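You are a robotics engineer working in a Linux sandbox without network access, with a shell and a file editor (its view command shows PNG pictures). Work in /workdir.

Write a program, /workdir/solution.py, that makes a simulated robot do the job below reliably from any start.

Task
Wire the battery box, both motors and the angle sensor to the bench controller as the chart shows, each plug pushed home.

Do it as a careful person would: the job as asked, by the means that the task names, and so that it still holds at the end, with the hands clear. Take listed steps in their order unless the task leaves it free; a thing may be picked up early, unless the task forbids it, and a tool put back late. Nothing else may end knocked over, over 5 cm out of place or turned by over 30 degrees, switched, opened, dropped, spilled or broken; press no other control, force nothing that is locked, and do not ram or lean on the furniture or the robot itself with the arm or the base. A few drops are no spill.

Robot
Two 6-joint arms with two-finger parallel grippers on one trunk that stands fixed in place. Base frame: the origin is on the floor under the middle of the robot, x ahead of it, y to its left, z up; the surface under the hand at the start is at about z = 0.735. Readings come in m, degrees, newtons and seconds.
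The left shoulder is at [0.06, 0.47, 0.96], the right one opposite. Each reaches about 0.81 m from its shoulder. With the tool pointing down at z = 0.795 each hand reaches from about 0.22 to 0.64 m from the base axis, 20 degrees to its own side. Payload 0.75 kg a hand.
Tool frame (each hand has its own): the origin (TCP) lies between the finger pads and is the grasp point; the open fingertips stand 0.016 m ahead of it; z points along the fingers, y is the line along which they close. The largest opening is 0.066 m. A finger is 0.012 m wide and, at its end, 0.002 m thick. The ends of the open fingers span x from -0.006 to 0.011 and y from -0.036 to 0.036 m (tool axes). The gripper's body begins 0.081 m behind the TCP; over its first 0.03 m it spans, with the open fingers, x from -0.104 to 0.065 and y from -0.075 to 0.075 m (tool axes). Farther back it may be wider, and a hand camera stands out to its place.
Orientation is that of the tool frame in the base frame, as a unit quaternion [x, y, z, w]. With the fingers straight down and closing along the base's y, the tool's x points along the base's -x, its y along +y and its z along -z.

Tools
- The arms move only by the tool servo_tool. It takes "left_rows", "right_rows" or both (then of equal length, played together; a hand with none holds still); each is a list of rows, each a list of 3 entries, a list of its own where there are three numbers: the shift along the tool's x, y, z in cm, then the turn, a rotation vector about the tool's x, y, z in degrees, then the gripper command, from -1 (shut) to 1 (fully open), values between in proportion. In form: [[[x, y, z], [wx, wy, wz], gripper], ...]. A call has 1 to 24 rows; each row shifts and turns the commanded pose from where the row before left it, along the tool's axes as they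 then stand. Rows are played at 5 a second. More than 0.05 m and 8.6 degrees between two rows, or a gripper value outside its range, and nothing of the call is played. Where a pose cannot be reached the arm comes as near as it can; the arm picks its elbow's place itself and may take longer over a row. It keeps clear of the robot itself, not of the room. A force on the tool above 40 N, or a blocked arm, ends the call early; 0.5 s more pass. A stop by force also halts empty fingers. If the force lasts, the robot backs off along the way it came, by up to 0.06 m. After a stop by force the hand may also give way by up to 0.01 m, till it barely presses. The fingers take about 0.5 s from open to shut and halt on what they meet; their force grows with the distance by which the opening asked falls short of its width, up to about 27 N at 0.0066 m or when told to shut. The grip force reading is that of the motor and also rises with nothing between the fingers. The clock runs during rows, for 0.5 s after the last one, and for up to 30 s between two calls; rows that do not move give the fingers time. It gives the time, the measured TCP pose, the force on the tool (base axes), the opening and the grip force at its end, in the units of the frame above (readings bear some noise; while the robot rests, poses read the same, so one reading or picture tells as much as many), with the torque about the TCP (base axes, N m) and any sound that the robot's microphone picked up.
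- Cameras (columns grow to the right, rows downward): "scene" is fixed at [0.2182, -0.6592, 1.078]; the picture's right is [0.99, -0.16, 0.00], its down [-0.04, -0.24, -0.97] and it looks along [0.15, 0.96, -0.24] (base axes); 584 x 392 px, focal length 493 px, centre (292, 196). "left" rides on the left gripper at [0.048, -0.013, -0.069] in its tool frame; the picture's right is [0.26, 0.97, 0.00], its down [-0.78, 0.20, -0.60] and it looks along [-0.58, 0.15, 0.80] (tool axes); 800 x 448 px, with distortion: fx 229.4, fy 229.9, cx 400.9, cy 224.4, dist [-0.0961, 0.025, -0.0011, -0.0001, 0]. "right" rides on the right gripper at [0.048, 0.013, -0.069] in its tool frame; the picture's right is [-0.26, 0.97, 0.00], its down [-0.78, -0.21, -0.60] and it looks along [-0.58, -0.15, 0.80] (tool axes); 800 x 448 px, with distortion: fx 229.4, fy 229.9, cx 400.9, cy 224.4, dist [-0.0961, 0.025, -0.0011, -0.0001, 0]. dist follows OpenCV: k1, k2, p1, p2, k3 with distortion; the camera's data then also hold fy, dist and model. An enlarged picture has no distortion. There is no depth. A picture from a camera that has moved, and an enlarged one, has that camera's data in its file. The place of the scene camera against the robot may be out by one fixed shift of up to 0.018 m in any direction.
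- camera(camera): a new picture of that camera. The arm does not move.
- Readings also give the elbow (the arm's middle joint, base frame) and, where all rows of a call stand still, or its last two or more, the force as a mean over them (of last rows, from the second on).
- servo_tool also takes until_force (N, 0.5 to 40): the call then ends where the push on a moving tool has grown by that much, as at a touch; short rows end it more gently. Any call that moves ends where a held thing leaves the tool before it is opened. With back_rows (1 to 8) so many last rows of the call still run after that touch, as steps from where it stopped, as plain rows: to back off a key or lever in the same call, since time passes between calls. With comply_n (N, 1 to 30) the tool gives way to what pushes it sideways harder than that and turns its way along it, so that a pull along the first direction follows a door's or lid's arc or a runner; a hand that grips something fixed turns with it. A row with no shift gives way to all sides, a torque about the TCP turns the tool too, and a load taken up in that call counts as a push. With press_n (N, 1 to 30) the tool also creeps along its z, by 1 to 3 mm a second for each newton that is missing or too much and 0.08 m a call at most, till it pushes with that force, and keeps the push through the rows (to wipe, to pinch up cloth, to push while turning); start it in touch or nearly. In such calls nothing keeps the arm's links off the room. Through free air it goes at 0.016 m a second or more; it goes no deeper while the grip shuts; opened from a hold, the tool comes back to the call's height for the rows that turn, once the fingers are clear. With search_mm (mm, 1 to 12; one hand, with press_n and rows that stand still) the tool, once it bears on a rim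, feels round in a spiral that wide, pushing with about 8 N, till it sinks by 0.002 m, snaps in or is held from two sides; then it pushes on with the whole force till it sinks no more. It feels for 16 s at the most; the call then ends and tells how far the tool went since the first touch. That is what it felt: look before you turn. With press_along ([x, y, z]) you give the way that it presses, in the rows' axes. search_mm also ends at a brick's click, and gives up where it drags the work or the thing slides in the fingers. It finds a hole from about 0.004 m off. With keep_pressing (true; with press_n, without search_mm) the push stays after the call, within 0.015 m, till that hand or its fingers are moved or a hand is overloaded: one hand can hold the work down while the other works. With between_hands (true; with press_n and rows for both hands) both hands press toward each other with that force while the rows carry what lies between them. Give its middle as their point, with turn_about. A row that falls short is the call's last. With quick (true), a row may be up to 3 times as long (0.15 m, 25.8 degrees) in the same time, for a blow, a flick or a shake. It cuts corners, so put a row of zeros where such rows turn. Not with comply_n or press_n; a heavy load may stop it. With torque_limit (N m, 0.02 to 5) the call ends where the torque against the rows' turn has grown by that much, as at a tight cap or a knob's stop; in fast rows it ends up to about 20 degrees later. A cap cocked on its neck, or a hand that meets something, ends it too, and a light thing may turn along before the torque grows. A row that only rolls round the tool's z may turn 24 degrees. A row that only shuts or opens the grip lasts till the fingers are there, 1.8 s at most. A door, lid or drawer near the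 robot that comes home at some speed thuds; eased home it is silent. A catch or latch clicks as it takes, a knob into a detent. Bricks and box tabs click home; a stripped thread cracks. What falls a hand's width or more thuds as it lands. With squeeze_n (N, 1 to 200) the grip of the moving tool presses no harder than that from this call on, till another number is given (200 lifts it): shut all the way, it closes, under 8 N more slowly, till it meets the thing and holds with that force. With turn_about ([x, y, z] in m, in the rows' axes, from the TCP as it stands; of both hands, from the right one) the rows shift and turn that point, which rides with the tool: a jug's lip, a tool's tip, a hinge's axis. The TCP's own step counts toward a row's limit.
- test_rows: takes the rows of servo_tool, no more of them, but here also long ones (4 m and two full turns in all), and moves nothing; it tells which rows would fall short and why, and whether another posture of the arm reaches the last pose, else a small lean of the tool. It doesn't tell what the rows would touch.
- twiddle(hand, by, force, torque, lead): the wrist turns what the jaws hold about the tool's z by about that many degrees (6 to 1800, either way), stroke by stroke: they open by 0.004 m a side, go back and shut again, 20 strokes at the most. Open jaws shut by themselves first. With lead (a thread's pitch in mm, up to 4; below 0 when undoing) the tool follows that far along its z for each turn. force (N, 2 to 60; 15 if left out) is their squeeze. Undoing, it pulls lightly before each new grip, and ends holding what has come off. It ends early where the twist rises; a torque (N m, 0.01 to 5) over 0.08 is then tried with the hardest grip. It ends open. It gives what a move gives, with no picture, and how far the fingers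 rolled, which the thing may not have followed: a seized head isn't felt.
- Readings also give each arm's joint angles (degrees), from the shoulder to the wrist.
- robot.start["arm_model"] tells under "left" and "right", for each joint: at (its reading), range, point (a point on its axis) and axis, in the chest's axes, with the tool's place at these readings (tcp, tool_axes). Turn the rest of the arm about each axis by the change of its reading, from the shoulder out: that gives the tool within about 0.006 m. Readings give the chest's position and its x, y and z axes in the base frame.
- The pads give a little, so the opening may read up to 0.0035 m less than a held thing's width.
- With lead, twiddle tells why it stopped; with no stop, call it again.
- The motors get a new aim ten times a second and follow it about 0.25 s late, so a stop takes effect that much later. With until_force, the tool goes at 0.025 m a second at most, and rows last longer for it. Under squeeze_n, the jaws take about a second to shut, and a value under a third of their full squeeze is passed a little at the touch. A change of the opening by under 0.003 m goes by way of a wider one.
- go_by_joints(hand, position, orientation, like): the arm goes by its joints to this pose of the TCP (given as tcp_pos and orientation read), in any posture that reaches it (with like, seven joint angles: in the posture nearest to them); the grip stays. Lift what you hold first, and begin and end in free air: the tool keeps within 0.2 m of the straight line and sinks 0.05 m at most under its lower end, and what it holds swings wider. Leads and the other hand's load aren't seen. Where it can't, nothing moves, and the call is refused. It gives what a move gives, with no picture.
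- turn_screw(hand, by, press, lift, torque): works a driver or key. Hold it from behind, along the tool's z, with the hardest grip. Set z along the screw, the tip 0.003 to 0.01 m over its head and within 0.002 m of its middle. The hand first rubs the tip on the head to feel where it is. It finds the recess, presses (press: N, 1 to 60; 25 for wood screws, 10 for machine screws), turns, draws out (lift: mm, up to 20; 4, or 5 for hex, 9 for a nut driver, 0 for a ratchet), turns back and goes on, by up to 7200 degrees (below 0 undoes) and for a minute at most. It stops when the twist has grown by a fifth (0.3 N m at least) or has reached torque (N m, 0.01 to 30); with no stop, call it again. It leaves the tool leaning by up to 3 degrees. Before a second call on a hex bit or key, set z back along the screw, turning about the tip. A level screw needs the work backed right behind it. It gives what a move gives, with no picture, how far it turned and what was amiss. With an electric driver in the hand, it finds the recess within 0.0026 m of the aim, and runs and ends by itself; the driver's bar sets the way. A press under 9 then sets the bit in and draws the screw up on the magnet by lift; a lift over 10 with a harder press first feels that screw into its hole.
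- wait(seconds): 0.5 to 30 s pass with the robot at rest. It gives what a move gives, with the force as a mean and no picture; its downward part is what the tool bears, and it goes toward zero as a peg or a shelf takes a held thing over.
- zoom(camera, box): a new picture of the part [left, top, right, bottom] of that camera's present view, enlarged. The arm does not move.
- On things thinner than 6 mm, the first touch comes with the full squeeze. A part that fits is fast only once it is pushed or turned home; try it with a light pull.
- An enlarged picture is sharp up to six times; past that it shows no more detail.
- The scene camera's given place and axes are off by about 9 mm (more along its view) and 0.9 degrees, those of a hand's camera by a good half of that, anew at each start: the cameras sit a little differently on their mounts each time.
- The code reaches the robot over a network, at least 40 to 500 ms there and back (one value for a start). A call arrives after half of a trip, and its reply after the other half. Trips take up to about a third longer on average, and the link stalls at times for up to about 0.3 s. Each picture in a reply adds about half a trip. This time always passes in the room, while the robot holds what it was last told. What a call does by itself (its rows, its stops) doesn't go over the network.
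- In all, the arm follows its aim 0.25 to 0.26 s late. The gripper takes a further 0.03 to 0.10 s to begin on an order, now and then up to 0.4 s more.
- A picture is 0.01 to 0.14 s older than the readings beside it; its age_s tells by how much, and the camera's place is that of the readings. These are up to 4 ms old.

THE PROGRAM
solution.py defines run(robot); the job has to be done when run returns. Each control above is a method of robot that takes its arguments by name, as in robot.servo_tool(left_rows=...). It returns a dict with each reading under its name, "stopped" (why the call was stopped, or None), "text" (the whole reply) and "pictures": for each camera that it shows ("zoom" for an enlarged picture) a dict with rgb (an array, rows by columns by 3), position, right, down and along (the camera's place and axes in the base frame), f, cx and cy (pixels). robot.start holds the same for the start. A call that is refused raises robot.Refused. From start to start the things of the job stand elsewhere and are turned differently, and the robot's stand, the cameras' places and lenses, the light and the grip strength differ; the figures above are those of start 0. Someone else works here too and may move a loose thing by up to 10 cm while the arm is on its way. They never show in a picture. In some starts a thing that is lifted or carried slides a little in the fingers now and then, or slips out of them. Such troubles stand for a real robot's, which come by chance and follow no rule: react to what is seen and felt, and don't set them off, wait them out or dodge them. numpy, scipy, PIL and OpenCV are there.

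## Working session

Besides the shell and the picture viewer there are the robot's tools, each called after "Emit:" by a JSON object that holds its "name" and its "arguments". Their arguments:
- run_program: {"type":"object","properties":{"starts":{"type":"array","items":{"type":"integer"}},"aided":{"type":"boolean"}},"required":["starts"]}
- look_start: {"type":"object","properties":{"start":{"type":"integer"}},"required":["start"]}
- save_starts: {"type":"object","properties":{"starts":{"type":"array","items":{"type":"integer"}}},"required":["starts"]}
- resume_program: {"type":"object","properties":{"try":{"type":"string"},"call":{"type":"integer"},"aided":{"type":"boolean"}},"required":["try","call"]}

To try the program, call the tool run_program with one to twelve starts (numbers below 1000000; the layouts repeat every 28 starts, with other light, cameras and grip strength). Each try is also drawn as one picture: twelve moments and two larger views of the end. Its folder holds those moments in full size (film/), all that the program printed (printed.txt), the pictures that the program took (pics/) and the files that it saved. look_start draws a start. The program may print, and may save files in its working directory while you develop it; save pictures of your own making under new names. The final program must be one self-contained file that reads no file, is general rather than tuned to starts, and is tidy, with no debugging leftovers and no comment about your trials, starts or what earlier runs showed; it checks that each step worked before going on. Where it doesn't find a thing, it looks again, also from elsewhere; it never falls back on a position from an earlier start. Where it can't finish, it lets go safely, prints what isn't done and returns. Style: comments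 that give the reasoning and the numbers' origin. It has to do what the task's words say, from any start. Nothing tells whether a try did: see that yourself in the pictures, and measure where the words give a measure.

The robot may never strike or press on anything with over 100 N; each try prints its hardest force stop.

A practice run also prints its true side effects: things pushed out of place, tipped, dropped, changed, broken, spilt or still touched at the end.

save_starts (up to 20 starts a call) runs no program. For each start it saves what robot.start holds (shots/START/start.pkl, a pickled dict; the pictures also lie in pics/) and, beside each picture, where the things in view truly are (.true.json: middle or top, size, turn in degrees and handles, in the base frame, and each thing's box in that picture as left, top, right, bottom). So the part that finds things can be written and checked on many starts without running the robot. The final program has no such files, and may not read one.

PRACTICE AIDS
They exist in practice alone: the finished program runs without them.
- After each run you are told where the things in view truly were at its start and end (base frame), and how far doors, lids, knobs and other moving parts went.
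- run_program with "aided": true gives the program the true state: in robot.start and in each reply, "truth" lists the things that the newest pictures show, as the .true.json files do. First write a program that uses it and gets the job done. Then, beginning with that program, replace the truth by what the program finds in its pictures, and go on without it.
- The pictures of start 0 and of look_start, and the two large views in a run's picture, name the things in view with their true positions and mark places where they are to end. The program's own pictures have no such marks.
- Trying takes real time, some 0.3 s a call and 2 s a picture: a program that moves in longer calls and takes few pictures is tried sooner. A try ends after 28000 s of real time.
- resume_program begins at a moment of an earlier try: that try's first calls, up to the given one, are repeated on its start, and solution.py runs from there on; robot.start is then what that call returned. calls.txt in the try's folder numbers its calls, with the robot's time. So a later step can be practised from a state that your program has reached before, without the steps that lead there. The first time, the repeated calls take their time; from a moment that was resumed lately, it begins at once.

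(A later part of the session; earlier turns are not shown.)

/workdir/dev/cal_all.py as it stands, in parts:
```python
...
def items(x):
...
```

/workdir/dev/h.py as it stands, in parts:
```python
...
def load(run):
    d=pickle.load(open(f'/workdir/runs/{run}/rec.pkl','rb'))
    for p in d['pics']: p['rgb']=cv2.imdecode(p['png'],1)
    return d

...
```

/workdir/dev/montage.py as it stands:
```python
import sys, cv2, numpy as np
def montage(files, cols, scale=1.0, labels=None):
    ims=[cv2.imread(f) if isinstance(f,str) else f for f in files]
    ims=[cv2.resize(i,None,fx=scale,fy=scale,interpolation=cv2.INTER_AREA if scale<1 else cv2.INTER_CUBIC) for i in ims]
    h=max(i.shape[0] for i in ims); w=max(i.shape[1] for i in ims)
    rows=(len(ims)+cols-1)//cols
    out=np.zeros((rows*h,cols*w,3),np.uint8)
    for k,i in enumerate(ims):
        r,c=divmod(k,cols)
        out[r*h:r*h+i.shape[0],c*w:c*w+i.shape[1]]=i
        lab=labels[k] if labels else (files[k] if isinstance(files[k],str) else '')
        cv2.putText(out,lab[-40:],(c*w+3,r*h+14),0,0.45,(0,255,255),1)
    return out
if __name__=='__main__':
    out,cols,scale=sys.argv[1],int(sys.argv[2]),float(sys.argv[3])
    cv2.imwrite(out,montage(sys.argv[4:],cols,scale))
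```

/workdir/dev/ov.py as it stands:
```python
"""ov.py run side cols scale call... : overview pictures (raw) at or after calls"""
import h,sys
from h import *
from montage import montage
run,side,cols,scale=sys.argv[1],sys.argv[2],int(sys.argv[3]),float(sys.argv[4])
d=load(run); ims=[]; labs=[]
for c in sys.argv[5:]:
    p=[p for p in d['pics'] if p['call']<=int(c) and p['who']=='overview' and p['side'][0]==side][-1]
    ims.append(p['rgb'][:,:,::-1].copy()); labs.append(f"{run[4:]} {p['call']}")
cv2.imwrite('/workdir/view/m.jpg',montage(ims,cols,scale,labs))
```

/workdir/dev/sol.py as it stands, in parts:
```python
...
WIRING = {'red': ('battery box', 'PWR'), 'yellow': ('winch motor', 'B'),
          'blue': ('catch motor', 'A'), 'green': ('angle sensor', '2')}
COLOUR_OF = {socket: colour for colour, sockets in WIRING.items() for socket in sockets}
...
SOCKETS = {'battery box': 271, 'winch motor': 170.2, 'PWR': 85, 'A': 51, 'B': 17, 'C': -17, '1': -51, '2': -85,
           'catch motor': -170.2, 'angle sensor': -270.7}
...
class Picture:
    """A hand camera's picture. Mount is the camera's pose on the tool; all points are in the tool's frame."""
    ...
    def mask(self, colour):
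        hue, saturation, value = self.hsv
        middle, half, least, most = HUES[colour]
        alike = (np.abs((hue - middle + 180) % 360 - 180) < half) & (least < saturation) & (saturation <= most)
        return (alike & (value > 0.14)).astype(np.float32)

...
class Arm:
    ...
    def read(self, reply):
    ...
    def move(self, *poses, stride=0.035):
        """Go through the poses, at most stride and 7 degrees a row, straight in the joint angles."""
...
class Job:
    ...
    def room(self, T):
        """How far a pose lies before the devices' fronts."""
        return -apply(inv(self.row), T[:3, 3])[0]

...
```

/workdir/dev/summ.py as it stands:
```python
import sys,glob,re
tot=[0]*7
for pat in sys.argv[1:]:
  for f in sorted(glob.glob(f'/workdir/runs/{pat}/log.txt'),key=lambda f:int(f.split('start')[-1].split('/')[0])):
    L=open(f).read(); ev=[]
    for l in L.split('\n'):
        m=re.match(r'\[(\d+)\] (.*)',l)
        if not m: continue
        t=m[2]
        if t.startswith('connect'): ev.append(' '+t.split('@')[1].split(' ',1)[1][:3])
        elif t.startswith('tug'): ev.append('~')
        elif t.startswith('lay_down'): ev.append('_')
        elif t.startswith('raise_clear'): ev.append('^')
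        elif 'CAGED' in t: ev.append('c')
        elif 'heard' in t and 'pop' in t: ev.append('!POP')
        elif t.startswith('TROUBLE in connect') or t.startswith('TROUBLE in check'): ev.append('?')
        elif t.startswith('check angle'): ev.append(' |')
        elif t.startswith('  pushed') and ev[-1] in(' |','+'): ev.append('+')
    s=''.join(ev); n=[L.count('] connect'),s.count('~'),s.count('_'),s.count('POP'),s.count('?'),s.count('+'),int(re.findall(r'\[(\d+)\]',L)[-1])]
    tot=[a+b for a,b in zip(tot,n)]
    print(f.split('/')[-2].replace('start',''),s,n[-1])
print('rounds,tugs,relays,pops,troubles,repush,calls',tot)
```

Emit:
{"name": "run_program", "arguments": {"starts": [56,57,58,59,60,61,62,63,64,65,66,67], "aided": false}}

```text
start 56: the program ran to its end; ended at 620 s after 364 calls; force stops 0; side effects: none; picture: runs/030_start56/film.png
truly, at the start (base frame, m): red lead middle [0.343, 0.464, 0.738]; red plug middle [0.456, 0.484, 0.742], turned -107.0 degrees; red plug middle [0.425, 0.384, 0.742], turned -107.0 degrees; yellow lead middle [0.251, 0.174, 0.738]; yellow plug middle [0.362, 0.209, 0.742], turned -99.0 degrees; yellow plug middle [0.345, 0.106, 0.742], turned -99.0 degrees; blue lead middle [0.328, 0.069, 0.742]; blue plug middle [0.44, 0.021, 0.742], turned -82.0 degrees; blue plug middle [0.425, 0.124, 0.742], turned -82.0 degrees; green lead middle [0.239, -0.086, 0.738]; green plug middle [0.355, -0.089, 0.742], turned -65.0 degrees; green plug middle [0.311, 0.005, 0.742], turned -65.0 degrees; fork post middle [0.354, 0.605, 0.8], turned -90.0 degrees; wiring chart middle [0.733, 0.064, 0.868], turned -89.0 degrees; throwing ball middle [0.354, 0.677, 0.769], turned 90.0 degrees
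truly, at the end (base frame, m): red lead middle [0.374, 0.292, 0.75]; red plug middle [0.469, 0.385, 0.765], turned -90.0 degrees; red plug middle [0.47, 0.2, 0.765], turned -91.0 degrees; yellow lead middle [0.371, 0.207, 0.748]; yellow plug middle [0.471, 0.285, 0.765], turned -90.0 degrees; yellow plug middle [0.471, 0.132, 0.765], turned -90.0 degrees; blue lead middle [0.378, 0.062, 0.751]; blue plug middle [0.471, -0.054, 0.765], turned -92.0 degrees; blue plug middle [0.471, 0.166, 0.765], turned -89.0 degrees; green lead middle [0.374, -0.062, 0.75]; green plug middle [0.472, -0.155, 0.765], turned -90.0 degrees; green plug middle [0.471, 0.03, 0.766], turned -90.0 degrees
All eight plugs are home.

start 57: the program ran to its end; ended at 766 s after 487 calls; force stops 0; side effects: none; picture: runs/030_start57/film.png
truly, at the start (base frame, m): red lead middle [0.351, 0.349, 0.738]; red plug middle [0.466, 0.35, 0.742], turned -116.0 degrees; red plug middle [0.42, 0.257, 0.742], turned -116.0 degrees; yellow lead middle [0.347, -0.068, 0.74]; yellow plug middle [0.417, -0.01, 0.742], turned -65.0 degrees; yellow plug middle [0.461, -0.105, 0.742], turned -65.0 degrees; blue lead middle [0.347, 0.139, 0.738]; blue plug middle [0.416, 0.046, 0.742], turned -117.0 degrees; blue plug middle [0.464, 0.138, 0.742], turned -117.0 degrees; green lead middle [0.268, -0.093, 0.738]; green plug middle [0.357, -0.167, 0.742], turned -103.0 degrees; green plug middle [0.381, -0.066, 0.742], turned -103.0 degrees; fork post middle [0.404, 0.505, 0.8], turned -90.0 degrees
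truly, at the end (base frame, m): red lead middle [0.423, 0.193, 0.749]; red plug middle [0.519, 0.285, 0.766], turned -90.0 degrees; red plug middle [0.519, 0.1, 0.765], turned -91.0 degrees; yellow lead middle [0.435, 0.137, 0.752]; yellow plug middle [0.521, 0.185, 0.765], turned -90.0 degrees; yellow plug middle [0.521, 0.033, 0.766], turned -92.0 degrees; blue lead middle [0.431, -0.031, 0.754]; blue plug middle [0.521, -0.155, 0.765], turned -90.0 degrees; blue plug middle [0.521, 0.066, 0.765], turned -90.0 degrees; green lead middle [0.423, -0.163, 0.749]; green plug middle [0.521, -0.255, 0.765], turned -90.0 degrees; green plug middle [0.521, -0.07, 0.765], turned -90.0 degrees; fork post middle [0.404, 0.505, 0.8], turned -90.0 degrees
All eight plugs are home.

start 58: the program ran to its end; ended at 674 s after 455 calls; force stops 1, the hardest at 40 N; side effects: none; picture: runs/030_start58/film.png
truly, at the start (base frame, m): red lead middle [0.246, 0.214, 0.738]; red plug middle [0.317, 0.298, 0.742], turned -66.0 degrees; red plug middle [0.364, 0.207, 0.742], turned -70.0 degrees; yellow lead middle [0.28, -0.038, 0.738]; yellow plug middle [0.392, -0.006, 0.742], turned -100.0 degrees; yellow plug middle [0.373, -0.108, 0.742], turned -100.0 degrees; blue lead middle [0.314, 0.113, 0.738]; blue plug middle [0.411, 0.048, 0.742], turned -96.0 degrees; blue plug middle [0.424, 0.151, 0.742], turned -98.0 degrees; green lead middle [0.301, -0.175, 0.738]; green plug middle [0.36, -0.275, 0.742], turned -123.0 degrees; green plug middle [0.417, -0.189, 0.742], turned -123.0 degrees; fork post middle [0.354, 0.505, 0.8], turned -90.0 degrees; wiring chart middle [0.74, 0.003, 0.868], turned -83.0 degrees
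truly, at the end (base frame, m): red lead middle [0.38, 0.171, 0.754]; red plug middle [0.469, 0.285, 0.765], turned -89.0 degrees; red plug middle [0.47, 0.1, 0.765], turned -89.0 degrees; yellow lead middle [0.371, 0.103, 0.75]; yellow plug middle [0.471, 0.185, 0.765], turned -88.0 degrees; yellow plug middle [0.471, 0.032, 0.765], turned -91.0 degrees; blue lead middle [0.393, -0.017, 0.754]; blue plug middle [0.471, -0.155, 0.765], turned -90.0 degrees; blue plug middle [0.47, 0.067, 0.766], turned -94.0 degrees; green lead middle [0.378, -0.145, 0.75]; green plug middle [0.471, -0.255, 0.765], turned -90.0 degrees; green plug middle [0.471, -0.069, 0.765], turned -93.0 degrees; fork post middle [0.354, 0.505, 0.8], turned -90.0 degrees
Trying again: the left arm was stopped: stopped in row 10 (left hand): the force on the tool passed its limit at 40 N (the readings are from after the stop); the commanded pose is now the measured one.
All eight plugs are home.

start 59: the program ran to its end; ended at 695 s after 471 calls; force stops 0; side effects: none; picture: runs/030_start59/film.png
truly, at the start (base frame, m): red lead middle [0.323, 0.175, 0.738]; red plug middle [0.407, 0.252, 0.742], turned -76.0 degrees; red plug middle [0.436, 0.151, 0.742], turned -75.0 degrees; yellow lead middle [0.241, -0.024, 0.738]; yellow plug middle [0.321, 0.061, 0.742], turned -70.0 degrees; yellow plug middle [0.357, -0.037, 0.742], turned -70.0 degrees; blue lead middle [0.248, 0.152, 0.739]; blue plug middle [0.36, 0.106, 0.742], turned -92.0 degrees; blue plug middle [0.344, 0.203, 0.742], turned -92.0 degrees; green lead middle [0.285, -0.198, 0.738]; green plug middle [0.402, -0.199, 0.742], turned -64.0 degrees; green plug middle [0.356, -0.105, 0.742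], turned -64.0 degrees; fork post middle [0.354, 0.555, 0.8], turned -90.0 degrees; throwing ball middle [0.354, 0.627, 0.769], turned 90.0 degrees; wiring chart middle [0.707, 0.01, 0.868], turned -90.0 degrees; boom extension middle [0.267, 0.637, 0.744], turned -92.0 degrees
truly, at the end (base frame, m): red lead middle [0.374, 0.243, 0.748]; red plug middle [0.47, 0.335, 0.765], turned -90.0 degrees; red plug middle [0.469, 0.15, 0.765], turned -91.0 degrees; yellow lead middle [0.371, 0.159, 0.749]; yellow plug middle [0.471, 0.235, 0.765], turned -90.0 degrees; yellow plug middle [0.471, 0.082, 0.764], turned -91.0 degrees; blue lead middle [0.385, 0.02, 0.752]; blue plug middle [0.471, -0.105, 0.765], turned -90.0 degrees; blue plug middle [0.471, 0.116, 0.765], turned -90.0 degrees; green lead middle [0.377, -0.095, 0.75]; green plug middle [0.471, -0.205, 0.765], turned -90.0 degrees; green plug middle [0.471, -0.019, 0.765], turned -92.0 degrees
Trying again: the fingers shut to 16.4 mm, which is not the width of the yellow plug.
All eight plugs are home.

start 60: the program ran to its end; ended at 622 s after 394 calls; force stops 0; side effects: none; picture: runs/030_start60/film.png
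truly, at the start (base frame, m): red lead middle [0.384, 0.321, 0.738]; red plug middle [0.494, 0.356, 0.742], turned -100.0 degrees; red plug middle [0.476, 0.253, 0.742], turned -100.0 degrees; yellow lead middle [0.326, -0.067, 0.738]; yellow plug middle [0.435, -0.025, 0.742], turned -96.0 degrees; yellow plug middle [0.425, -0.129, 0.742], turned -96.0 degrees; blue lead middle [0.344, 0.111, 0.738]; blue plug middle [0.427, 0.03, 0.742], turned -108.0 degrees; blue plug middle [0.459, 0.129, 0.742], turned -108.0 degrees; green lead middle [0.377, -0.304, 0.738]; green plug middle [0.492, -0.322, 0.742], turned -72.0 degrees; green plug middle [0.46, -0.223, 0.742], turned -72.0 degrees; fork post middle [0.404, 0.505, 0.8], turned -90.0 degrees
truly, at the end (base frame, m): red lead middle [0.424, 0.192, 0.751]; red plug middle [0.52, 0.285, 0.766], turned -90.0 degrees; red plug middle [0.52, 0.1, 0.765], turned -90.0 degrees; yellow lead middle [0.421, 0.106, 0.749]; yellow plug middle [0.521, 0.185, 0.765], turned -89.0 degrees; yellow plug middle [0.521, 0.031, 0.765], turned -88.0 degrees; blue lead middle [0.429, -0.046, 0.75]; blue plug middle [0.521, -0.155, 0.766], turned -90.0 degrees; blue plug middle [0.521, 0.065, 0.765], turned -89.0 degrees; green lead middle [0.432, -0.137, 0.749]; green plug middle [0.521, -0.255, 0.765], turned -90.0 degrees; green plug middle [0.52, -0.069, 0.765], turned -94.0 degrees; fork post middle [0.404, 0.505, 0.8], turned -90.0 degrees
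All eight plugs are home.

start 61: the program ran to its end; ended at 601 s after 384 calls; force stops 0; side effects: none; picture: runs/030_start61/film.png
truly, at the start (base frame, m): red lead middle [0.298, 0.149, 0.738]; red plug middle [0.395, 0.208, 0.742], turned -86.0 degrees; red plug middle [0.405, 0.104, 0.742], turned -86.0 degrees; yellow lead middle [0.294, -0.129, 0.739]; yellow plug middle [0.377, -0.048, 0.742], turned -71.0 degrees; yellow plug middle [0.409, -0.147, 0.742], turned -73.0 degrees; blue lead middle [0.258, 0.112, 0.739]; blue plug middle [0.361, 0.057, 0.742], turned -91.0 degrees; blue plug middle [0.363, 0.161, 0.742], turned -91.0 degrees; green lead middle [0.303, -0.158, 0.738]; green plug middle [0.4, -0.203, 0.742], turned -83.0 degrees; green plug middle [0.414, -0.097, 0.742], turned -83.0 degrees; fork post middle [0.354, 0.505, 0.8], turned -90.0 degrees
truly, at the end (base frame, m): red lead middle [0.374, 0.192, 0.749]; red plug middle [0.469, 0.285, 0.765], turned -90.0 degrees; red plug middle [0.469, 0.1, 0.765], turned -90.0 degrees; yellow lead middle [0.371, 0.103, 0.75]; yellow plug middle [0.471, 0.185, 0.765], turned -90.0 degrees; yellow plug middle [0.471, 0.032, 0.766], turned -90.0 degrees; blue lead middle [0.379, -0.043, 0.75]; blue plug middle [0.471, -0.155, 0.765], turned -90.0 degrees; blue plug middle [0.471, 0.066, 0.765], turned -90.0 degrees; green lead middle [0.374, -0.163, 0.748]; green plug middle [0.471, -0.255, 0.765], turned -90.0 degrees; green plug middle [0.471, -0.07, 0.765], turned -90.0 degrees; fork post middle [0.354, 0.505, 0.8], turned -90.0 degrees
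All eight plugs are home.

start 62: the program ran to its end; ended at 789 s after 430 calls; force stops 0; side effects: none; picture: runs/030_start62/film.png
truly, at the start (base frame, m): red lead middle [0.313, 0.237, 0.738]; red plug middle [0.407, 0.304, 0.742], turned -82.0 degrees; red plug middle [0.422, 0.201, 0.742], turned -82.0 degrees; yellow lead middle [0.331, -0.077, 0.738]; yellow plug middle [0.44, -0.031, 0.742], turned -92.0 degrees; yellow plug middle [0.43, -0.134, 0.742], turned -94.0 degrees; blue lead middle [0.358, -0.021, 0.739]; blue plug middle [0.461, -0.076, 0.742], turned -93.0 degrees; blue plug middle [0.462, 0.027, 0.742], turned -91.0 degrees; green lead middle [0.253, -0.147, 0.738]; green plug middle [0.355, -0.199, 0.742], turned -90.0 degrees; green plug middle [0.36, -0.096, 0.742], turned -89.0 degrees; fork post middle [0.404, 0.505, 0.8], turned -90.0 degrees
truly, at the end (base frame, m): red lead middle [0.424, 0.192, 0.749]; red plug middle [0.519, 0.285, 0.766], turned -89.0 degrees; red plug middle [0.519, 0.1, 0.765], turned -91.0 degrees; yellow lead middle [0.437, 0.071, 0.754]; yellow plug middle [0.521, 0.184, 0.765], turned -89.0 degrees; yellow plug middle [0.521, 0.032, 0.765], turned -89.0 degrees; blue lead middle [0.438, -0.019, 0.753]; blue plug middle [0.521, -0.154, 0.765], turned -92.0 degrees; blue plug middle [0.521, 0.067, 0.765], turned -93.0 degrees; green lead middle [0.428, -0.144, 0.75]; green plug middle [0.521, -0.255, 0.765], turned -89.0 degrees; green plug middle [0.52, -0.069, 0.765], turned -94.0 degrees; fork post middle [0.404, 0.505, 0.8], turned -90.0 degrees
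All eight plugs are home.

start 63: the program ran to its end; ended at 676 s after 433 calls; force stops 0; side effects: none; picture: runs/030_start63/film.png
truly, at the start (base frame, m): red lead middle [0.265, 0.284, 0.738]; red plug middle [0.373, 0.317, 0.742], turned -95.0 degrees; red plug middle [0.36, 0.229, 0.742], turned -94.0 degrees; yellow lead middle [0.283, -0.11, 0.738]; yellow plug middle [0.357, -0.021, 0.742], turned -67.0 degrees; yellow plug middle [0.399, -0.117, 0.742], turned -66.0 degrees; blue lead middle [0.282, 0.15, 0.738]; blue plug middle [0.339, 0.051, 0.742], turned -122.0 degrees; blue plug middle [0.399, 0.136, 0.742], turned -125.0 degrees; green lead middle [0.287, -0.284, 0.738]; green plug middle [0.398, -0.318, 0.742], turned -81.0 degrees; green plug middle [0.381, -0.216, 0.742], turned -81.0 degrees; fork post middle [0.354, 0.505, 0.8], turned -90.0 degrees; wiring chart middle [0.727, 0.022, 0.868], turned -101.0 degrees
truly, at the end (base frame, m): red lead middle [0.374, 0.192, 0.748]; red plug middle [0.47, 0.285, 0.765], turned -90.0 degrees; red plug middle [0.47, 0.1, 0.765], turned -90.0 degrees; yellow lead middle [0.403, 0.056, 0.761]; yellow plug middle [0.471, 0.185, 0.765], turned -89.0 degrees; yellow plug middle [0.471, 0.032, 0.766], turned -89.0 degrees; blue lead middle [0.402, -0.036, 0.758]; blue plug middle [0.471, -0.154, 0.765], turned -91.0 degrees; blue plug middle [0.471, 0.066, 0.765], turned -89.0 degrees; green lead middle [0.406, -0.13, 0.761]; green plug middle [0.471, -0.254, 0.765], turned -91.0 degrees; green plug middle [0.471, -0.069, 0.765], turned -93.0 degrees; fork post middle [0.354, 0.505, 0.8], turned -90.0 degrees
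Trying again: the right hand has come down on something.
All eight plugs are home.

start 64: the program ran to its end; ended at 616 s after 410 calls; force stops 0; side effects: none; picture: runs/030_start64/film.png
truly, at the start (base frame, m): red lead middle [0.356, 0.291, 0.738]; red plug middle [0.47, 0.284, 0.742], turned -120.0 degrees; red plug middle [0.418, 0.194, 0.742], turned -120.0 degrees; yellow lead middle [0.372, -0.102, 0.738]; yellow plug middle [0.474, -0.046, 0.742], turned -88.0 degrees; yellow plug middle [0.478, -0.15, 0.742], turned -88.0 degrees; blue lead middle [0.328, 0.062, 0.738]; blue plug middle [0.436, 0.019, 0.742], turned -85.0 degrees; blue plug middle [0.427, 0.123, 0.742], turned -85.0 degrees; green lead middle [0.381, -0.24, 0.738]; green plug middle [0.487, -0.287, 0.742], turned -87.0 degrees; green plug middle [0.482, -0.183, 0.742], turned -88.0 degrees; fork post middle [0.404, 0.505, 0.8], turned -90.0 degrees; throwing ball middle [0.404, 0.577, 0.769], turned 90.0 degrees
truly, at the end (base frame, m): red lead middle [0.424, 0.192, 0.749]; red plug middle [0.52, 0.285, 0.765], turned -90.0 degrees; red plug middle [0.518, 0.1, 0.766], turned -90.0 degrees; yellow lead middle [0.421, 0.107, 0.75]; yellow plug middle [0.521, 0.185, 0.765], turned -90.0 degrees; yellow plug middle [0.521, 0.032, 0.765], turned -90.0 degrees; blue lead middle [0.43, -0.044, 0.749]; blue plug middle [0.521, -0.155, 0.765], turned -90.0 degrees; blue plug middle [0.521, 0.066, 0.765], turned -90.0 degrees; green lead middle [0.424, -0.163, 0.747]; green plug middle [0.521, -0.255, 0.764], turned -90.0 degrees; green plug middle [0.521, -0.07, 0.765], turned -90.0 degrees; fork post middle [0.404, 0.505, 0.8], turned -90.0 degrees
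All eight plugs are home.

start 65: the program ran to its end; ended at 545 s after 370 calls; force stops 0; side effects: none; picture: runs/030_start65/film.png
truly, at the start (base frame, m): red lead middle [0.33, 0.32, 0.738]; red plug middle [0.438, 0.359, 0.742], turned -97.0 degrees; red plug middle [0.425, 0.256, 0.742], turned -97.0 degrees; yellow lead middle [0.284, -0.036, 0.738]; yellow plug middle [0.4, -0.036, 0.742], turned -117.0 degrees; yellow plug middle [0.354, -0.129, 0.742], turned -117.0 degrees; blue lead middle [0.26, 0.049, 0.739]; blue plug middle [0.373, 0.022, 0.742], turned -76.0 degrees; blue plug middle [0.35, 0.124, 0.742], turned -77.0 degrees; green lead middle [0.314, -0.184, 0.738]; green plug middle [0.389, -0.272, 0.742], turned -114.0 degrees; green plug middle [0.432, -0.177, 0.742], turned -114.0 degrees; fork post middle [0.354, 0.505, 0.8], turned -90.0 degrees; wiring chart middle [0.707, 0.018, 0.868], turned -96.0 degrees
truly, at the end (base frame, m): red lead middle [0.374, 0.193, 0.748]; red plug middle [0.47, 0.285, 0.765], turned -90.0 degrees; red plug middle [0.469, 0.1, 0.764], turned -90.0 degrees; yellow lead middle [0.371, 0.108, 0.75]; yellow plug middle [0.471, 0.185, 0.765], turned -90.0 degrees; yellow plug middle [0.471, 0.032, 0.765], turned -91.0 degrees; blue lead middle [0.379, -0.045, 0.752]; blue plug middle [0.471, -0.155, 0.766], turned -89.0 degrees; blue plug middle [0.471, 0.066, 0.765], turned -90.0 degrees; green lead middle [0.377, -0.146, 0.751]; green plug middle [0.471, -0.255, 0.766], turned -91.0 degrees; green plug middle [0.471, -0.069, 0.765], turned -94.0 degrees; fork post middle [0.354, 0.505, 0.8], turned -90.0 degrees
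All eight plugs are home.

start 66: the program ran to its end; ended at 709 s after 394 calls; force stops 0; side effects: none; picture: runs/030_start66/film.png
truly, at the start (base frame, m): red lead middle [0.306, 0.272, 0.738]; red plug middle [0.429, 0.258, 0.742], turned -121.0 degrees; red plug middle [0.354, 0.176, 0.742], turned -121.0 degrees; yellow lead middle [0.336, -0.013, 0.738]; yellow plug middle [0.44, 0.039, 0.742], turned -90.0 degrees; yellow plug middle [0.44, -0.065, 0.742], turned -90.0 degrees; blue lead middle [0.344, 0.154, 0.738]; blue plug middle [0.45, 0.107, 0.742], turned -88.0 degrees; blue plug middle [0.446, 0.211, 0.742], turned -88.0 degrees; green lead middle [0.284, -0.197, 0.738]; green plug middle [0.4, -0.206, 0.742], turned -68.0 degrees; green plug middle [0.36, -0.11, 0.742], turned -68.0 degrees; wiring chart middle [0.774, -0.024, 0.868], turned -98.0 degrees
truly, at the end (base frame, m): red lead middle [0.434, 0.214, 0.752]; red plug middle [0.519, 0.334, 0.765], turned -88.0 degrees; red plug middle [0.519, 0.15, 0.765], turned -89.0 degrees; yellow lead middle [0.421, 0.158, 0.75]; yellow plug middle [0.521, 0.235, 0.765], turned -90.0 degrees; yellow plug middle [0.521, 0.082, 0.765], turned -90.0 degrees; blue lead middle [0.44, 0.027, 0.751]; blue plug middle [0.521, -0.105, 0.765], turned -90.0 degrees; blue plug middle [0.521, 0.116, 0.765], turned -91.0 degrees; green lead middle [0.424, -0.113, 0.748]; green plug middle [0.521, -0.205, 0.765], turned -90.0 degrees; green plug middle [0.521, -0.02, 0.765], turned -90.0 degrees
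All eight plugs are home.

start 67: the program ran to its end; ended at 586 s after 372 calls; force stops 0; side effects: none; picture: runs/030_start67/film.png
truly, at the start (base frame, m): red lead middle [0.309, 0.369, 0.738]; red plug middle [0.412, 0.42, 0.742], turned -91.0 degrees; red plug middle [0.411, 0.316, 0.742], turned -91.0 degrees; yellow lead middle [0.334, 0.08, 0.738]; yellow plug middle [0.433, 0.14, 0.742], turned -88.0 degrees; yellow plug middle [0.442, 0.036, 0.742], turned -86.0 degrees; blue lead middle [0.267, 0.055, 0.739]; blue plug middle [0.346, -0.022, 0.742], turned -105.0 degrees; blue plug middle [0.385, 0.063, 0.742], turned -111.0 degrees; green lead middle [0.283, -0.233, 0.738]; green plug middle [0.398, -0.243, 0.742], turned -68.0 degrees; green plug middle [0.36, -0.147, 0.742], turned -68.0 degrees; fork post middle [0.354, 0.555, 0.8], turned -90.0 degrees; wiring chart middle [0.718, 0.102, 0.868], turned -85.0 degrees
truly, at the end (base frame, m): red lead middle [0.374, 0.242, 0.749]; red plug middle [0.469, 0.335, 0.764], turned -90.0 degrees; red plug middle [0.47, 0.15, 0.765], turned -90.0 degrees; yellow lead middle [0.371, 0.156, 0.749]; yellow plug middle [0.471, 0.235, 0.765], turned -90.0 degrees; yellow plug middle [0.471, 0.082, 0.765], turned -89.0 degrees; blue lead middle [0.379, 0.006, 0.75]; blue plug middle [0.471, -0.105, 0.765], turned -91.0 degrees; blue plug middle [0.471, 0.116, 0.765], turned -88.0 degrees; green lead middle [0.374, -0.112, 0.749]; green plug middle [0.472, -0.205, 0.765], turned -90.0 degrees; green plug middle [0.471, -0.019, 0.765], turned -91.0 degrees
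All eight plugs are home.
```

```bash
cd /workdir/dev; mkdir -p old30; cp p?_*.py sol.py old30/; python summ.py '030_*'; ls ../runs/030_start58 | grep -v '^v[0-9]'; grep -n "stopped in row" -B8 ../runs/030_start58/log.txt | grep -v "find_plug" | cut -c1-150 | head -20
```

```text
030_56  cat A B win ang 2 PWR bat |+ 364
030_57  ang cat_ A cat_ PWR bat cat 2 win_!POP cat win B |++ 487
030_58  ang PWR bat 2 cat_ A cat win?_ B win |++ 455
030_59  ang 2 cat_ A cat PWR bat win B? B |+++ 471
030_60  2 ang win B cat~ A cat PWR bat |+ 394
030_61  PWR bat 2 ang A win_ win cat B |+ 384
030_62  A bat PWR ang cat 2 win!POP B cat_ cat |+ 430
030_63  A PWR bat 2 ang B cat? win cat!POP |++ 433
030_64  bat ang 2 A PWR win_ win B cat |+ 410
030_65  ang 2 A PWR bat win B cat |+ 370
030_66  bat PWR ang 2_ 2 A win cat_ cat B |+ 394
030_67  A cat B win 2 ang PWR bat |+ 372
rounds,tugs,relays,pops,troubles,repush,calls [112, 1, 11, 3, 3, 17, 4964]
calls.txt
film
film.png
log.txt
pics
printed.txt
rec.pkl
solution.py
279-[299] survey -> yellow[[ 373 -118  739]@-11, [394 -14 738]@-11] cpu 89
280-[299] connect [394 -14 738]@-11 winch motor
281-[299] hover left yellow [394 -14 738]@-11 0.349
282-[301]   hover/plug: 130/130 change [-2.9 -1.1  2.9 -2.5  1.3  0.2]
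283-[304]   grip/plug: 122/126 change [ 0.2  0.2 -0.2 -0.6 -0.3 -0.1]
284-[308]      press shut 0.0147 [389 -15 759]@169 F [ 0.3 -1.6  0.2]
285-[308]   width 0.0147 held off [-1.   0.  -2.   0.  -0.1  0. ] F [ 0.3 -1.6  0.2]
286-[310] insert left winch motor
287:[311]    ! stopped in row 10 (left hand): the force on the tool passed its limit at 40 N (the readings are from after the stop); the commanded pos
288:[311] TROUBLE in insert the left arm was stopped: stopped in row 10 (left hand): the force on the tool passed its limit at 40 N (the readings are 
289:[311] TROUBLE in connect the left arm was stopped: stopped in row 10 (left hand): the force on the tool passed its limit at 40 N (the readings are
```

```bash
cd /workdir/dev; grep "seated " ../runs/030_start64/log.txt; sed -n '309,316p' ../runs/030_start58/calls.txt | cut -c1-260; sed -n '290,300p' ../runs/030_start58/log.txt | cut -c1-170; python ov.py 030_start58 l 2 0.7 299 326; ls ../runs/030_start58/film
```

```text
[371]   seated angle sensor [-0.9  0.3 -0.1  1.1  1.3 -1.9]
[391]   seated angle sensor [-1.   0.1 -0.2  0.7  1.3 -0.8]
[393]   seated catch motor [-0.5  0.2 -0.3  0.4  3.5 -1.1]
[395]   seated 2 [ 0.1 -0.  -0.3 -1.2  1.5  0.5]
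[400]   seated B [ 0.1 -0.2 -0.3  1.   1.1  0. ]
[402]   seated A [-0.1  0.  -0.2  0.2  1.3  0.1]
[404]   seated PWR [-0.7 -0.1 -0.3  1.2  0.1  0.8]
[406]   seated winch motor [-0.4 -0.1 -0.2 -0.   1.3  0.9]
[408]   seated battery box [-0.3 -0.1 -0.1 -0.9  2.4  0.7]
309 447.4 s servo_tool
310 447.6 s zoom
311 450.3 s servo_tool
312 451.8 s servo_tool
313 453.0 s servo_tool
314 454.6 s servo_tool
315 456.1 s servo_tool
316 457.5 s servo_tool
[312] lay_down left [384  95 742]@-5
[321]   overview/row: 230/231 change [ 1.2 -1.   1.2 -0.1  0.3 -0.1]
[323]   overview/row: 215/216 change [ 0.9  1.4  0.6  0.3 -0.6  0.3]
[324]   find_plug/plug: 135/135 change [ 0.1 -3.2 -2.   0.8 -0.1 -6.2]
[325]   find_plug/plug: 130/133 change [ 2.2 -0.5 -2.1 -3.9 -0.7 -1.5]
[327] survey -> yellow[[ 375 -116  740]@-36, [386  95 740]@-1] cpu 94
[327] connect [ 375 -116  740]@-36 B
[327] hover left yellow [ 375 -116  740]@-36 0.698
[330]   hover/plug: 115/117 change [-2.2 -1.   2.1 -0.9  0.7  0.1]
[333]   grip/plug: 99/108 change [ 0.5  0.6 -0.5  0.4 -0.7  0.4]
[337]      press shut 0.0149 [ 365 -108  753]@145 F [ 2.1 -2.2 -0.4]
00_0s.png
01_24s.png
02_62s.png
03_85s.png
04_113s.png
05_163s.png
06_203s.png
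07_290s.png
08_363s.png
09_450s.png
10_618s.png
11_674s.png
```

View /workdir/view/m.jpg

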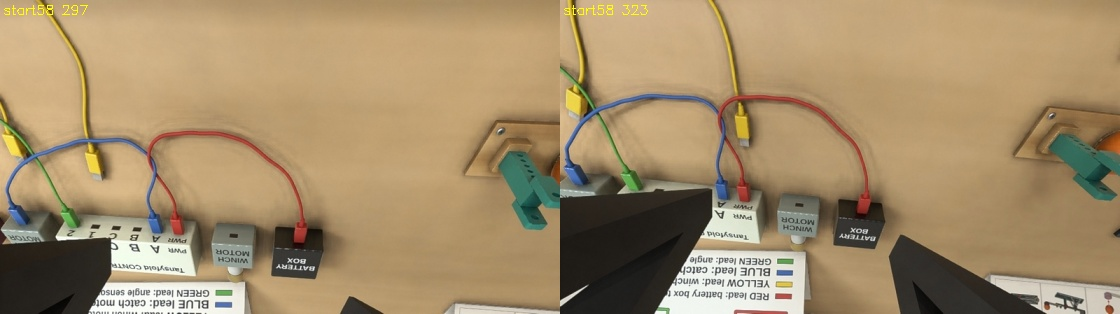

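View /workdir/runs/030_start58/film/09_450s.png

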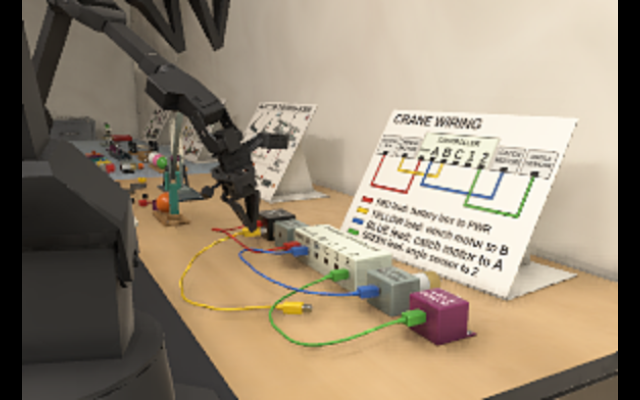

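```bash
cd /workdir/dev; cat > p5_order.py <<'E'
# ---------------------------------------------------------------- the order of work

def partner(socket):
    return next(other for other in WIRING[COLOUR_OF[socket]] if other != socket)


class Leads(typing.NamedTuple):
    """The leads in outline, to think moves through. A plug that is carried across a lead which its own cable passes
    under winds the two together, and may pull that lead out. At times a plug has to be laid aside to avoid this."""
    ends: tuple  # each socket, with how far its plug lies before the devices (0 if home) and to the left, in mm
    under: frozenset  # pairs of leads, the first of which passes under the second

    def moves(self, aside):
        """Each loose plug to its socket, and, if allowed, to the places where the fingers would have room."""
        ends = dict(self.ends)
        for socket in (socket for socket, (depth, _) in self.ends if depth):
            yield socket, (0, SOCKETS[socket])
            for goal in range(-250, 251, 25) if aside else ():
                if 65 < (goal - ends[partner(socket)][1]) * outward(socket) < SPAN and all(abs(goal - y) > 40 for _, y in ends.values()):
                    yield socket, (100, goal)

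    def after(self, socket, goal):
        """The trouble that a move makes, where laying a plug aside counts as 1, and the leads as they then lie."""
        ends, under, colour = dict(self.ends), set(self.under), COLOUR_OF[socket]
        (depth, start), (trail_depth, trail) = ends[socket], ends[partner(socket)]
        dragged = min(max(trail, goal[1] - SPAN), goal[1] + SPAN) if trail_depth else trail
        trouble = (goal[0] > 0) * (1 + abs(goal[1] - start) / 1000)
        for other, (other_depth, y) in self.ends:
            lead = COLOUR_OF[other]
            # A cable hangs from its socket in a bow 170 mm deep, and is high enough to get between the fingers for half of that.
            if other_depth == 0 and depth < 160 and abs(start - y + outward(other) * 0.0022 * depth ** 2) < 28:
                trouble += 1.4 if depth < 80 else 0.7
            if other != socket and (y - start) * (y - goal[1]) < 0:
                if lead == colour:
                    trouble += 1.5  # the lead would get a curl
                elif (colour, lead) in self.under:
                    trouble += 1.3 + sum(ends[end][0] == 0 for end in WIRING[lead])
                else:
                    under.add((lead, colour))
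            if lead != colour and other_depth and min(trail, dragged) - 25 < y < max(trail, dragged) + 25 and dragged != trail:
                trouble += 0.4  # the trailing plug would run into a loose one
        ends[socket], ends[partner(socket)] = goal, (trail_depth, dragged)
        spans = {lead: sorted(ends[end][1] for end in sockets) for lead, sockets in WIRING.items()}
        under = {pair for pair in under if colour not in pair or max(spans[lead][0] for lead in pair) < min(spans[lead][1] for lead in pair) + 30}
        return trouble, Leads(tuple(ends.items()), frozenset(under))

    @functools.lru_cache(100000)
    def trouble(self, move, aside=True):
        """The trouble of a move and of the best way on from it, with at most one plug laid aside. What comes later counts less."""
        trouble, then = self.after(*move)
        return trouble + 0.95 * then.least(aside and not move[1][0])

    @functools.lru_cache(100000)
    def least(self, aside):
        return min((self.trouble(move, aside) for move in self.moves(aside)), default=0)


SPAN = 260


def outward(socket):
    return 1 if SOCKETS[socket] > SOCKETS[partner(socket)] else -1
E
cat > order2.py <<'E'
import pickle,time,typing,functools,sys
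from sol import *
exec(open('p5_order.py').read())
L=pickle.load(open('lay.pkl','rb')); C={c[0]:c for c in WIRING}
for n in sorted(L):
    rx,ry,d,cr=L[n]; ends={}
    for c,ps in d.items():
        for (x,y,a),s in zip(ps,sorted(WIRING[c],key=SOCKETS.get)): ends[s]=(-x,y)
    s=Leads(tuple(ends.items()),frozenset((C[k[0]],C[k[2]]) for k in cr)); out=[]; t=time.time(); tot=0
    while any(e[1][0] for e in s.ends) and len(out)<14:
        m=min(s.moves(True),key=s.trouble); c,s=s.after(*m); tot+=c
        out.append(m[0][:3]+(f'>{m[1][1]}' if m[1][0] else '')+(f'({c:.1f})' if c else ''))
    print(n,ry,' '.join(out),f'| {tot:.1f} {time.time()-t:.1f}s')
E
python order2.py
```

```text
0 115 win PWR bat cat A ang 2 B(0.7) | 0.7 0.6s
1 9 win(0.4) cat>-25(1.1) ang 2>-150(1.1) B 2 cat A PWR bat | 2.5 0.8s
2 10 bat win ang cat>-25(1.1) B cat A PWR 2 | 1.1 0.9s
3 67 PWR bat cat ang A>-50(1.1) win A B 2 | 1.1 0.5s
4 17 bat win B cat A PWR 2 ang | 0.0 1.0s
5 12 PWR bat A ang win(0.4) cat>-25(1.1) B cat 2 | 1.5 0.5s
6 18 PWR bat ang win(2.1) cat A B 2 | 2.1 0.6s
7 21 win A PWR bat cat>-25(1.1) B cat 2 ang | 1.1 1.1s
8 15 bat win B cat A PWR ang 2 | 0.0 0.9s
9 16 A PWR bat win B ang 2 cat(0.7) | 0.7 0.9s
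10 65 bat win ang cat>0(1.0) B 2 cat(0.4) A PWR | 1.4 1.1s
11 65 win PWR bat cat A B 2 ang | 0.0 0.7s
12 69 win cat>-25(1.1) B cat A PWR bat 2 ang | 1.1 1.2s
13 71 win ang cat>0(1.0) B cat A PWR bat 2 | 1.0 1.4s
14 70 PWR bat ang cat>0(1.0) A win B cat 2 | 1.0 0.5s
15 71 bat cat>0(1.1) A PWR win B cat 2 ang | 1.1 0.8s
16 10 bat ang cat>0(1.0) A PWR win(0.4) B cat 2 | 1.4 0.7s
17 4 bat A PWR win B ang 2 cat(0.7) | 0.7 0.7s
18 6 2 ang A>200(1.1) win cat(2.3) B A PWR bat | 3.4 0.7s
19 15 A PWR bat win ang cat>-25(1.1) B cat 2 | 1.1 0.8s
20 8 bat 2 ang cat(0.4) B A win PWR | 0.4 1.0s
22 -38 win ang cat>0(1.1) B cat A PWR bat 2 | 1.1 0.7s
23 -81 bat win ang cat>0(1.1) B cat A PWR 2 | 1.1 0.6s
24 -91 bat ang 2 cat(0.4) B A win PWR | 0.4 0.4s
25 19 PWR bat cat ang A>-50(1.1) win A B 2 | 1.1 0.5s
26 -91 win ang cat>0(1.1) B cat A PWR bat 2 | 1.1 0.6s
27 17 bat ang win(0.4) cat>-25(1.0) B cat A PWR 2 | 1.4 0.6s
```

```bash
cd /workdir/dev; cat > t19.py <<'E'
import h,glob,os
from h import *
def counts(self):
    masks = {colour: cv2.morphologyEx(self.mask(colour), cv2.MORPH_OPEN, np.ones((2, 2))).astype(np.uint8) for colour in WIRING}
    lines = [np.ones((1, 13)), np.ones((13, 1)), np.eye(9), np.eye(9)[::-1]]
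    bridged = {colour: np.max([cv2.morphologyEx(mask, cv2.MORPH_CLOSE, line.astype(np.uint8)) for line in lines], 0) for colour, mask in masks.items()}
    return {(l,u):int((bridged[l] & masks[u] & ~masks[l]).sum()) for l,u in itertools.permutations(WIRING, 2)}
seen={}
for f in sorted(glob.glob('/workdir/runs/0[123]*/rec.pkl')):
    run=f.split('/')[-2]; n=int(run.split('start')[1])%28
    if int(run[:3]) not in (16,18,20,21,29,30): continue
    d=pickle.load(open(f,'rb')); ps=[p for p in d['pics'] if p['who']=='overview'][:2]; tot={}
    for p in ps:
        p['rgb']=cv2.imdecode(p['png'],1)
        for k,v in counts(Picture(p,p['mount'])).items(): tot[k]=tot.get(k,0)+v
    seen.setdefault(n,[]).append(' '.join(f'{k[0][0]}<{k[1][0]}:{v}' for k,v in tot.items() if v) or '-')
for n in sorted(seen): print(n,' | '.join(seen[n]))
E
python t19.py
```

```text
0 - | -
1 y<g:77 | y<g:78 | y<g:70 | y<g:76
2 - | - | - | -
3 r<b:16 | r<b:18
4 - | -
5 r<b:26 y<g:8 g<y:23 | r<b:23 g<y:14
6 y<b:36 y<g:59 | y<b:35 y<g:57 | y<b:36 y<g:48 | y<b:34 y<g:47
7 - | - | - | -
8 - | -
9 y<b:34 b<y:3 | y<b:28 b<y:3 | y<b:35 b<y:3 | y<b:37 b<y:3
10 - | -
11 y<b:6 | y<b:12
13 y<g:73 g<y:34 | y<g:65 g<y:32 | y<g:66 g<y:30
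14 r<b:8 | r<b:8 | r<b:8
15 - | - | -
16 -
17 - | - | -
18 y<b:10 b<y:11
19 -
20 y<b:39
22 y<g:46
23 - | -
24 y<b:5 | y<b:6 | y<b:2
25 y<b:4
26 b<r:27 | b<r:27 | b<r:32
27 -
```

```bash
cd /workdir/dev; python - <<'E'
import h
from h import *
from montage import montage
ims=[];labs=[]
for run,side in (('030_start56','r'),('030_start66','l'),('018_start16','r'),('018_start18','l'),('018_start13','r'),('020_start26','l'),('030_start61','r'),('020_start27','r')):
    d=load(run); p=[p for p in d['pics'] if p['who']=='overview' and p['side'][0]==side][0]
    ims.append(p['rgb'][:,:,::-1].copy()); labs.append(run)
cv2.imwrite('/workdir/view/m.jpg',montage(ims,2,0.75,labs))
E
```

```text
(no output)
```

View /workdir/view/m.jpg

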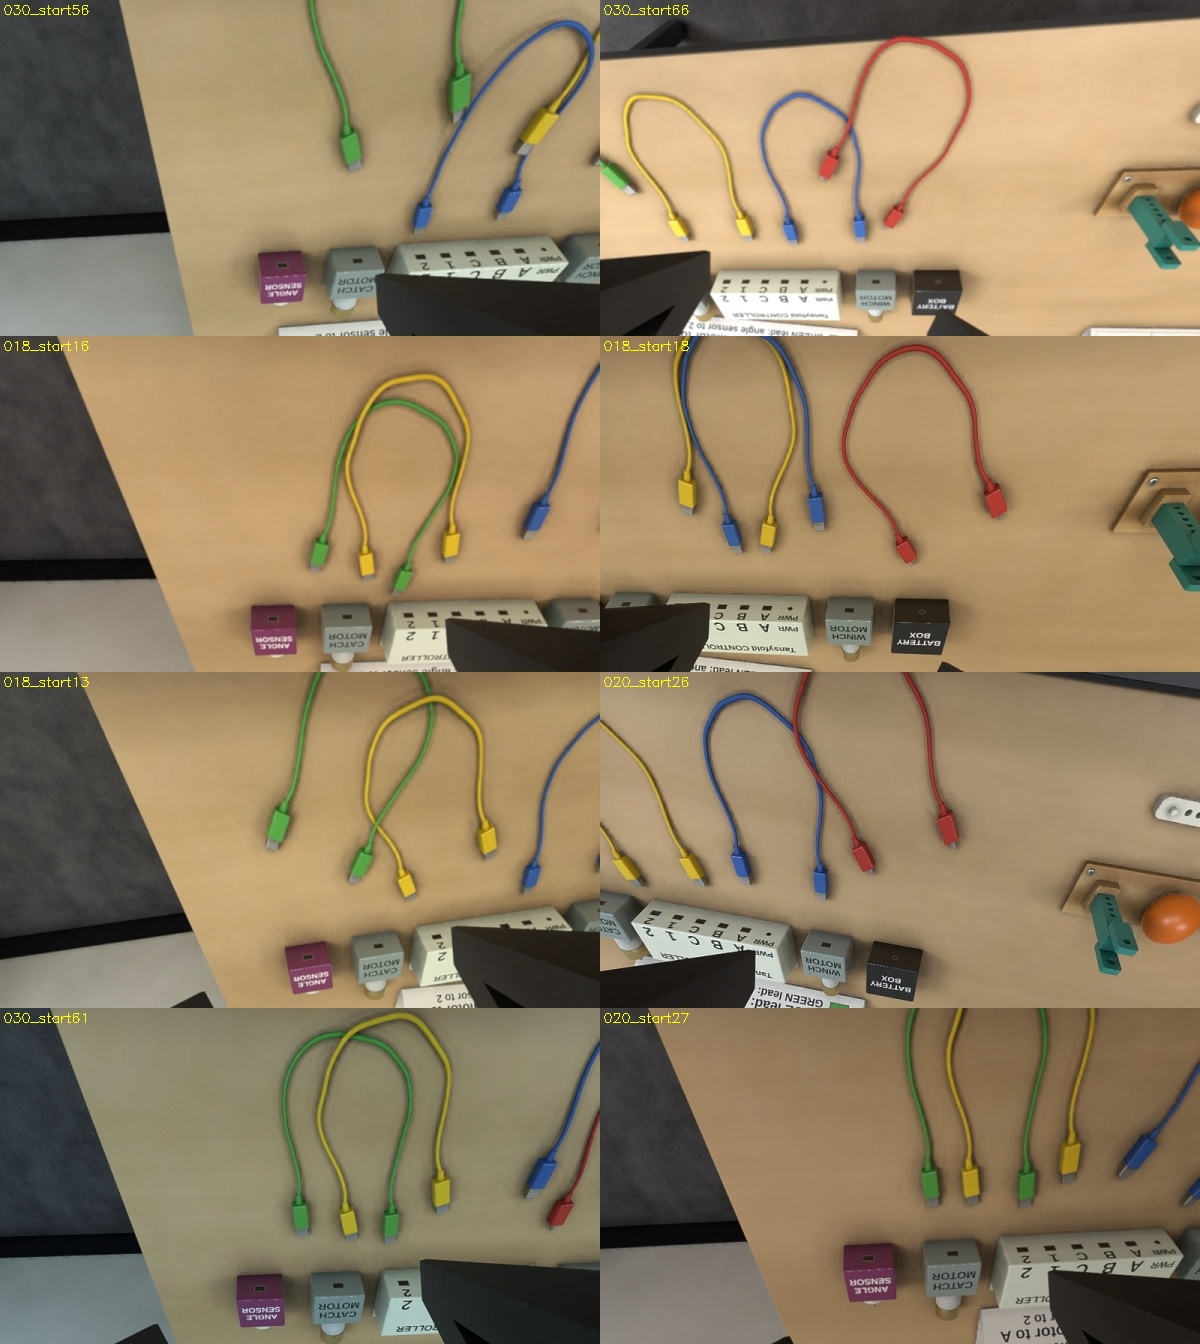

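```bash
cd /workdir/dev; cat > t19.py <<'E'
import h,glob,os
from h import *
def counts(self,K=41):
    masks={}
    for colour in WIRING:
        _,lab,st,_=cv2.connectedComponentsWithStats(cv2.morphologyEx(self.mask(colour), cv2.MORPH_OPEN, np.ones((2, 2))).astype(np.uint8))
        masks[colour]=((st[:,4]>60)[lab]&(lab>0)).astype(np.uint8)
    out={}
    for l,u in itertools.permutations(WIRING,2):
        near=cv2.dilate(masks[l],np.ones((K,K)))
        bridge=cv2.dilate(masks[u],np.ones((9,9)))&near
        n,lab=cv2.connectedComponents(masks[l]|bridge)
        out[l,u]=cv2.connectedComponents(masks[l])[0]-1-len(np.unique(lab[masks[l]>0]))
    return out
seen={}
for f in sorted(glob.glob('/workdir/runs/0[123]*/rec.pkl')):
    run=f.split('/')[-2]; n=int(run.split('start')[1])%28
    if int(run[:3]) not in (16,18,20,21,29,30): continue
    d=pickle.load(open(f,'rb')); ps=[p for p in d['pics'] if p['who']=='overview'][:2]; tot={}
    for p in ps:
        p['rgb']=cv2.imdecode(p['png'],1)
        for k,v in counts(Picture(p,p['mount']),int(sys.argv[1])).items(): tot[k]=max(tot.get(k,0),v)
    seen.setdefault(n,[]).append(' '.join(f'{k[0][0]}<{k[1][0]}:{v}' for k,v in tot.items() if v) or '-')
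for n in sorted(seen): print(n,' | '.join(seen[n]))
E
python t19.py 41
```

```text
0 y<b:1 | y<b:1
1 y<g:1 | y<g:1 | y<g:1 | y<g:1
2 - | - | - | -
3 r<b:1 | r<b:1
4 - | -
5 r<b:1 g<y:1 | r<b:1 y<g:1 g<y:1
6 y<b:1 y<g:1 | y<b:1 y<g:1 | y<b:1 y<g:1 | y<b:1 y<g:1
7 - | - | - | -
8 - | -
9 y<b:1 | y<b:1 | y<b:2 | y<b:2
10 b<r:1 | b<r:1
11 y<b:1 | y<b:1
13 y<g:1 g<y:1 | y<g:1 g<y:1 | y<g:1 g<y:1
14 r<b:1 | r<b:1 | r<b:1
15 - | - | -
16 g<y:1
17 - | - | -
18 -
19 -
20 y<b:1
22 y<g:1
23 - | -
24 y<b:1 | y<b:1 | y<b:1
25 y<b:1 b<y:1
26 b<r:2 | b<r:2 | b<r:2
27 -
```

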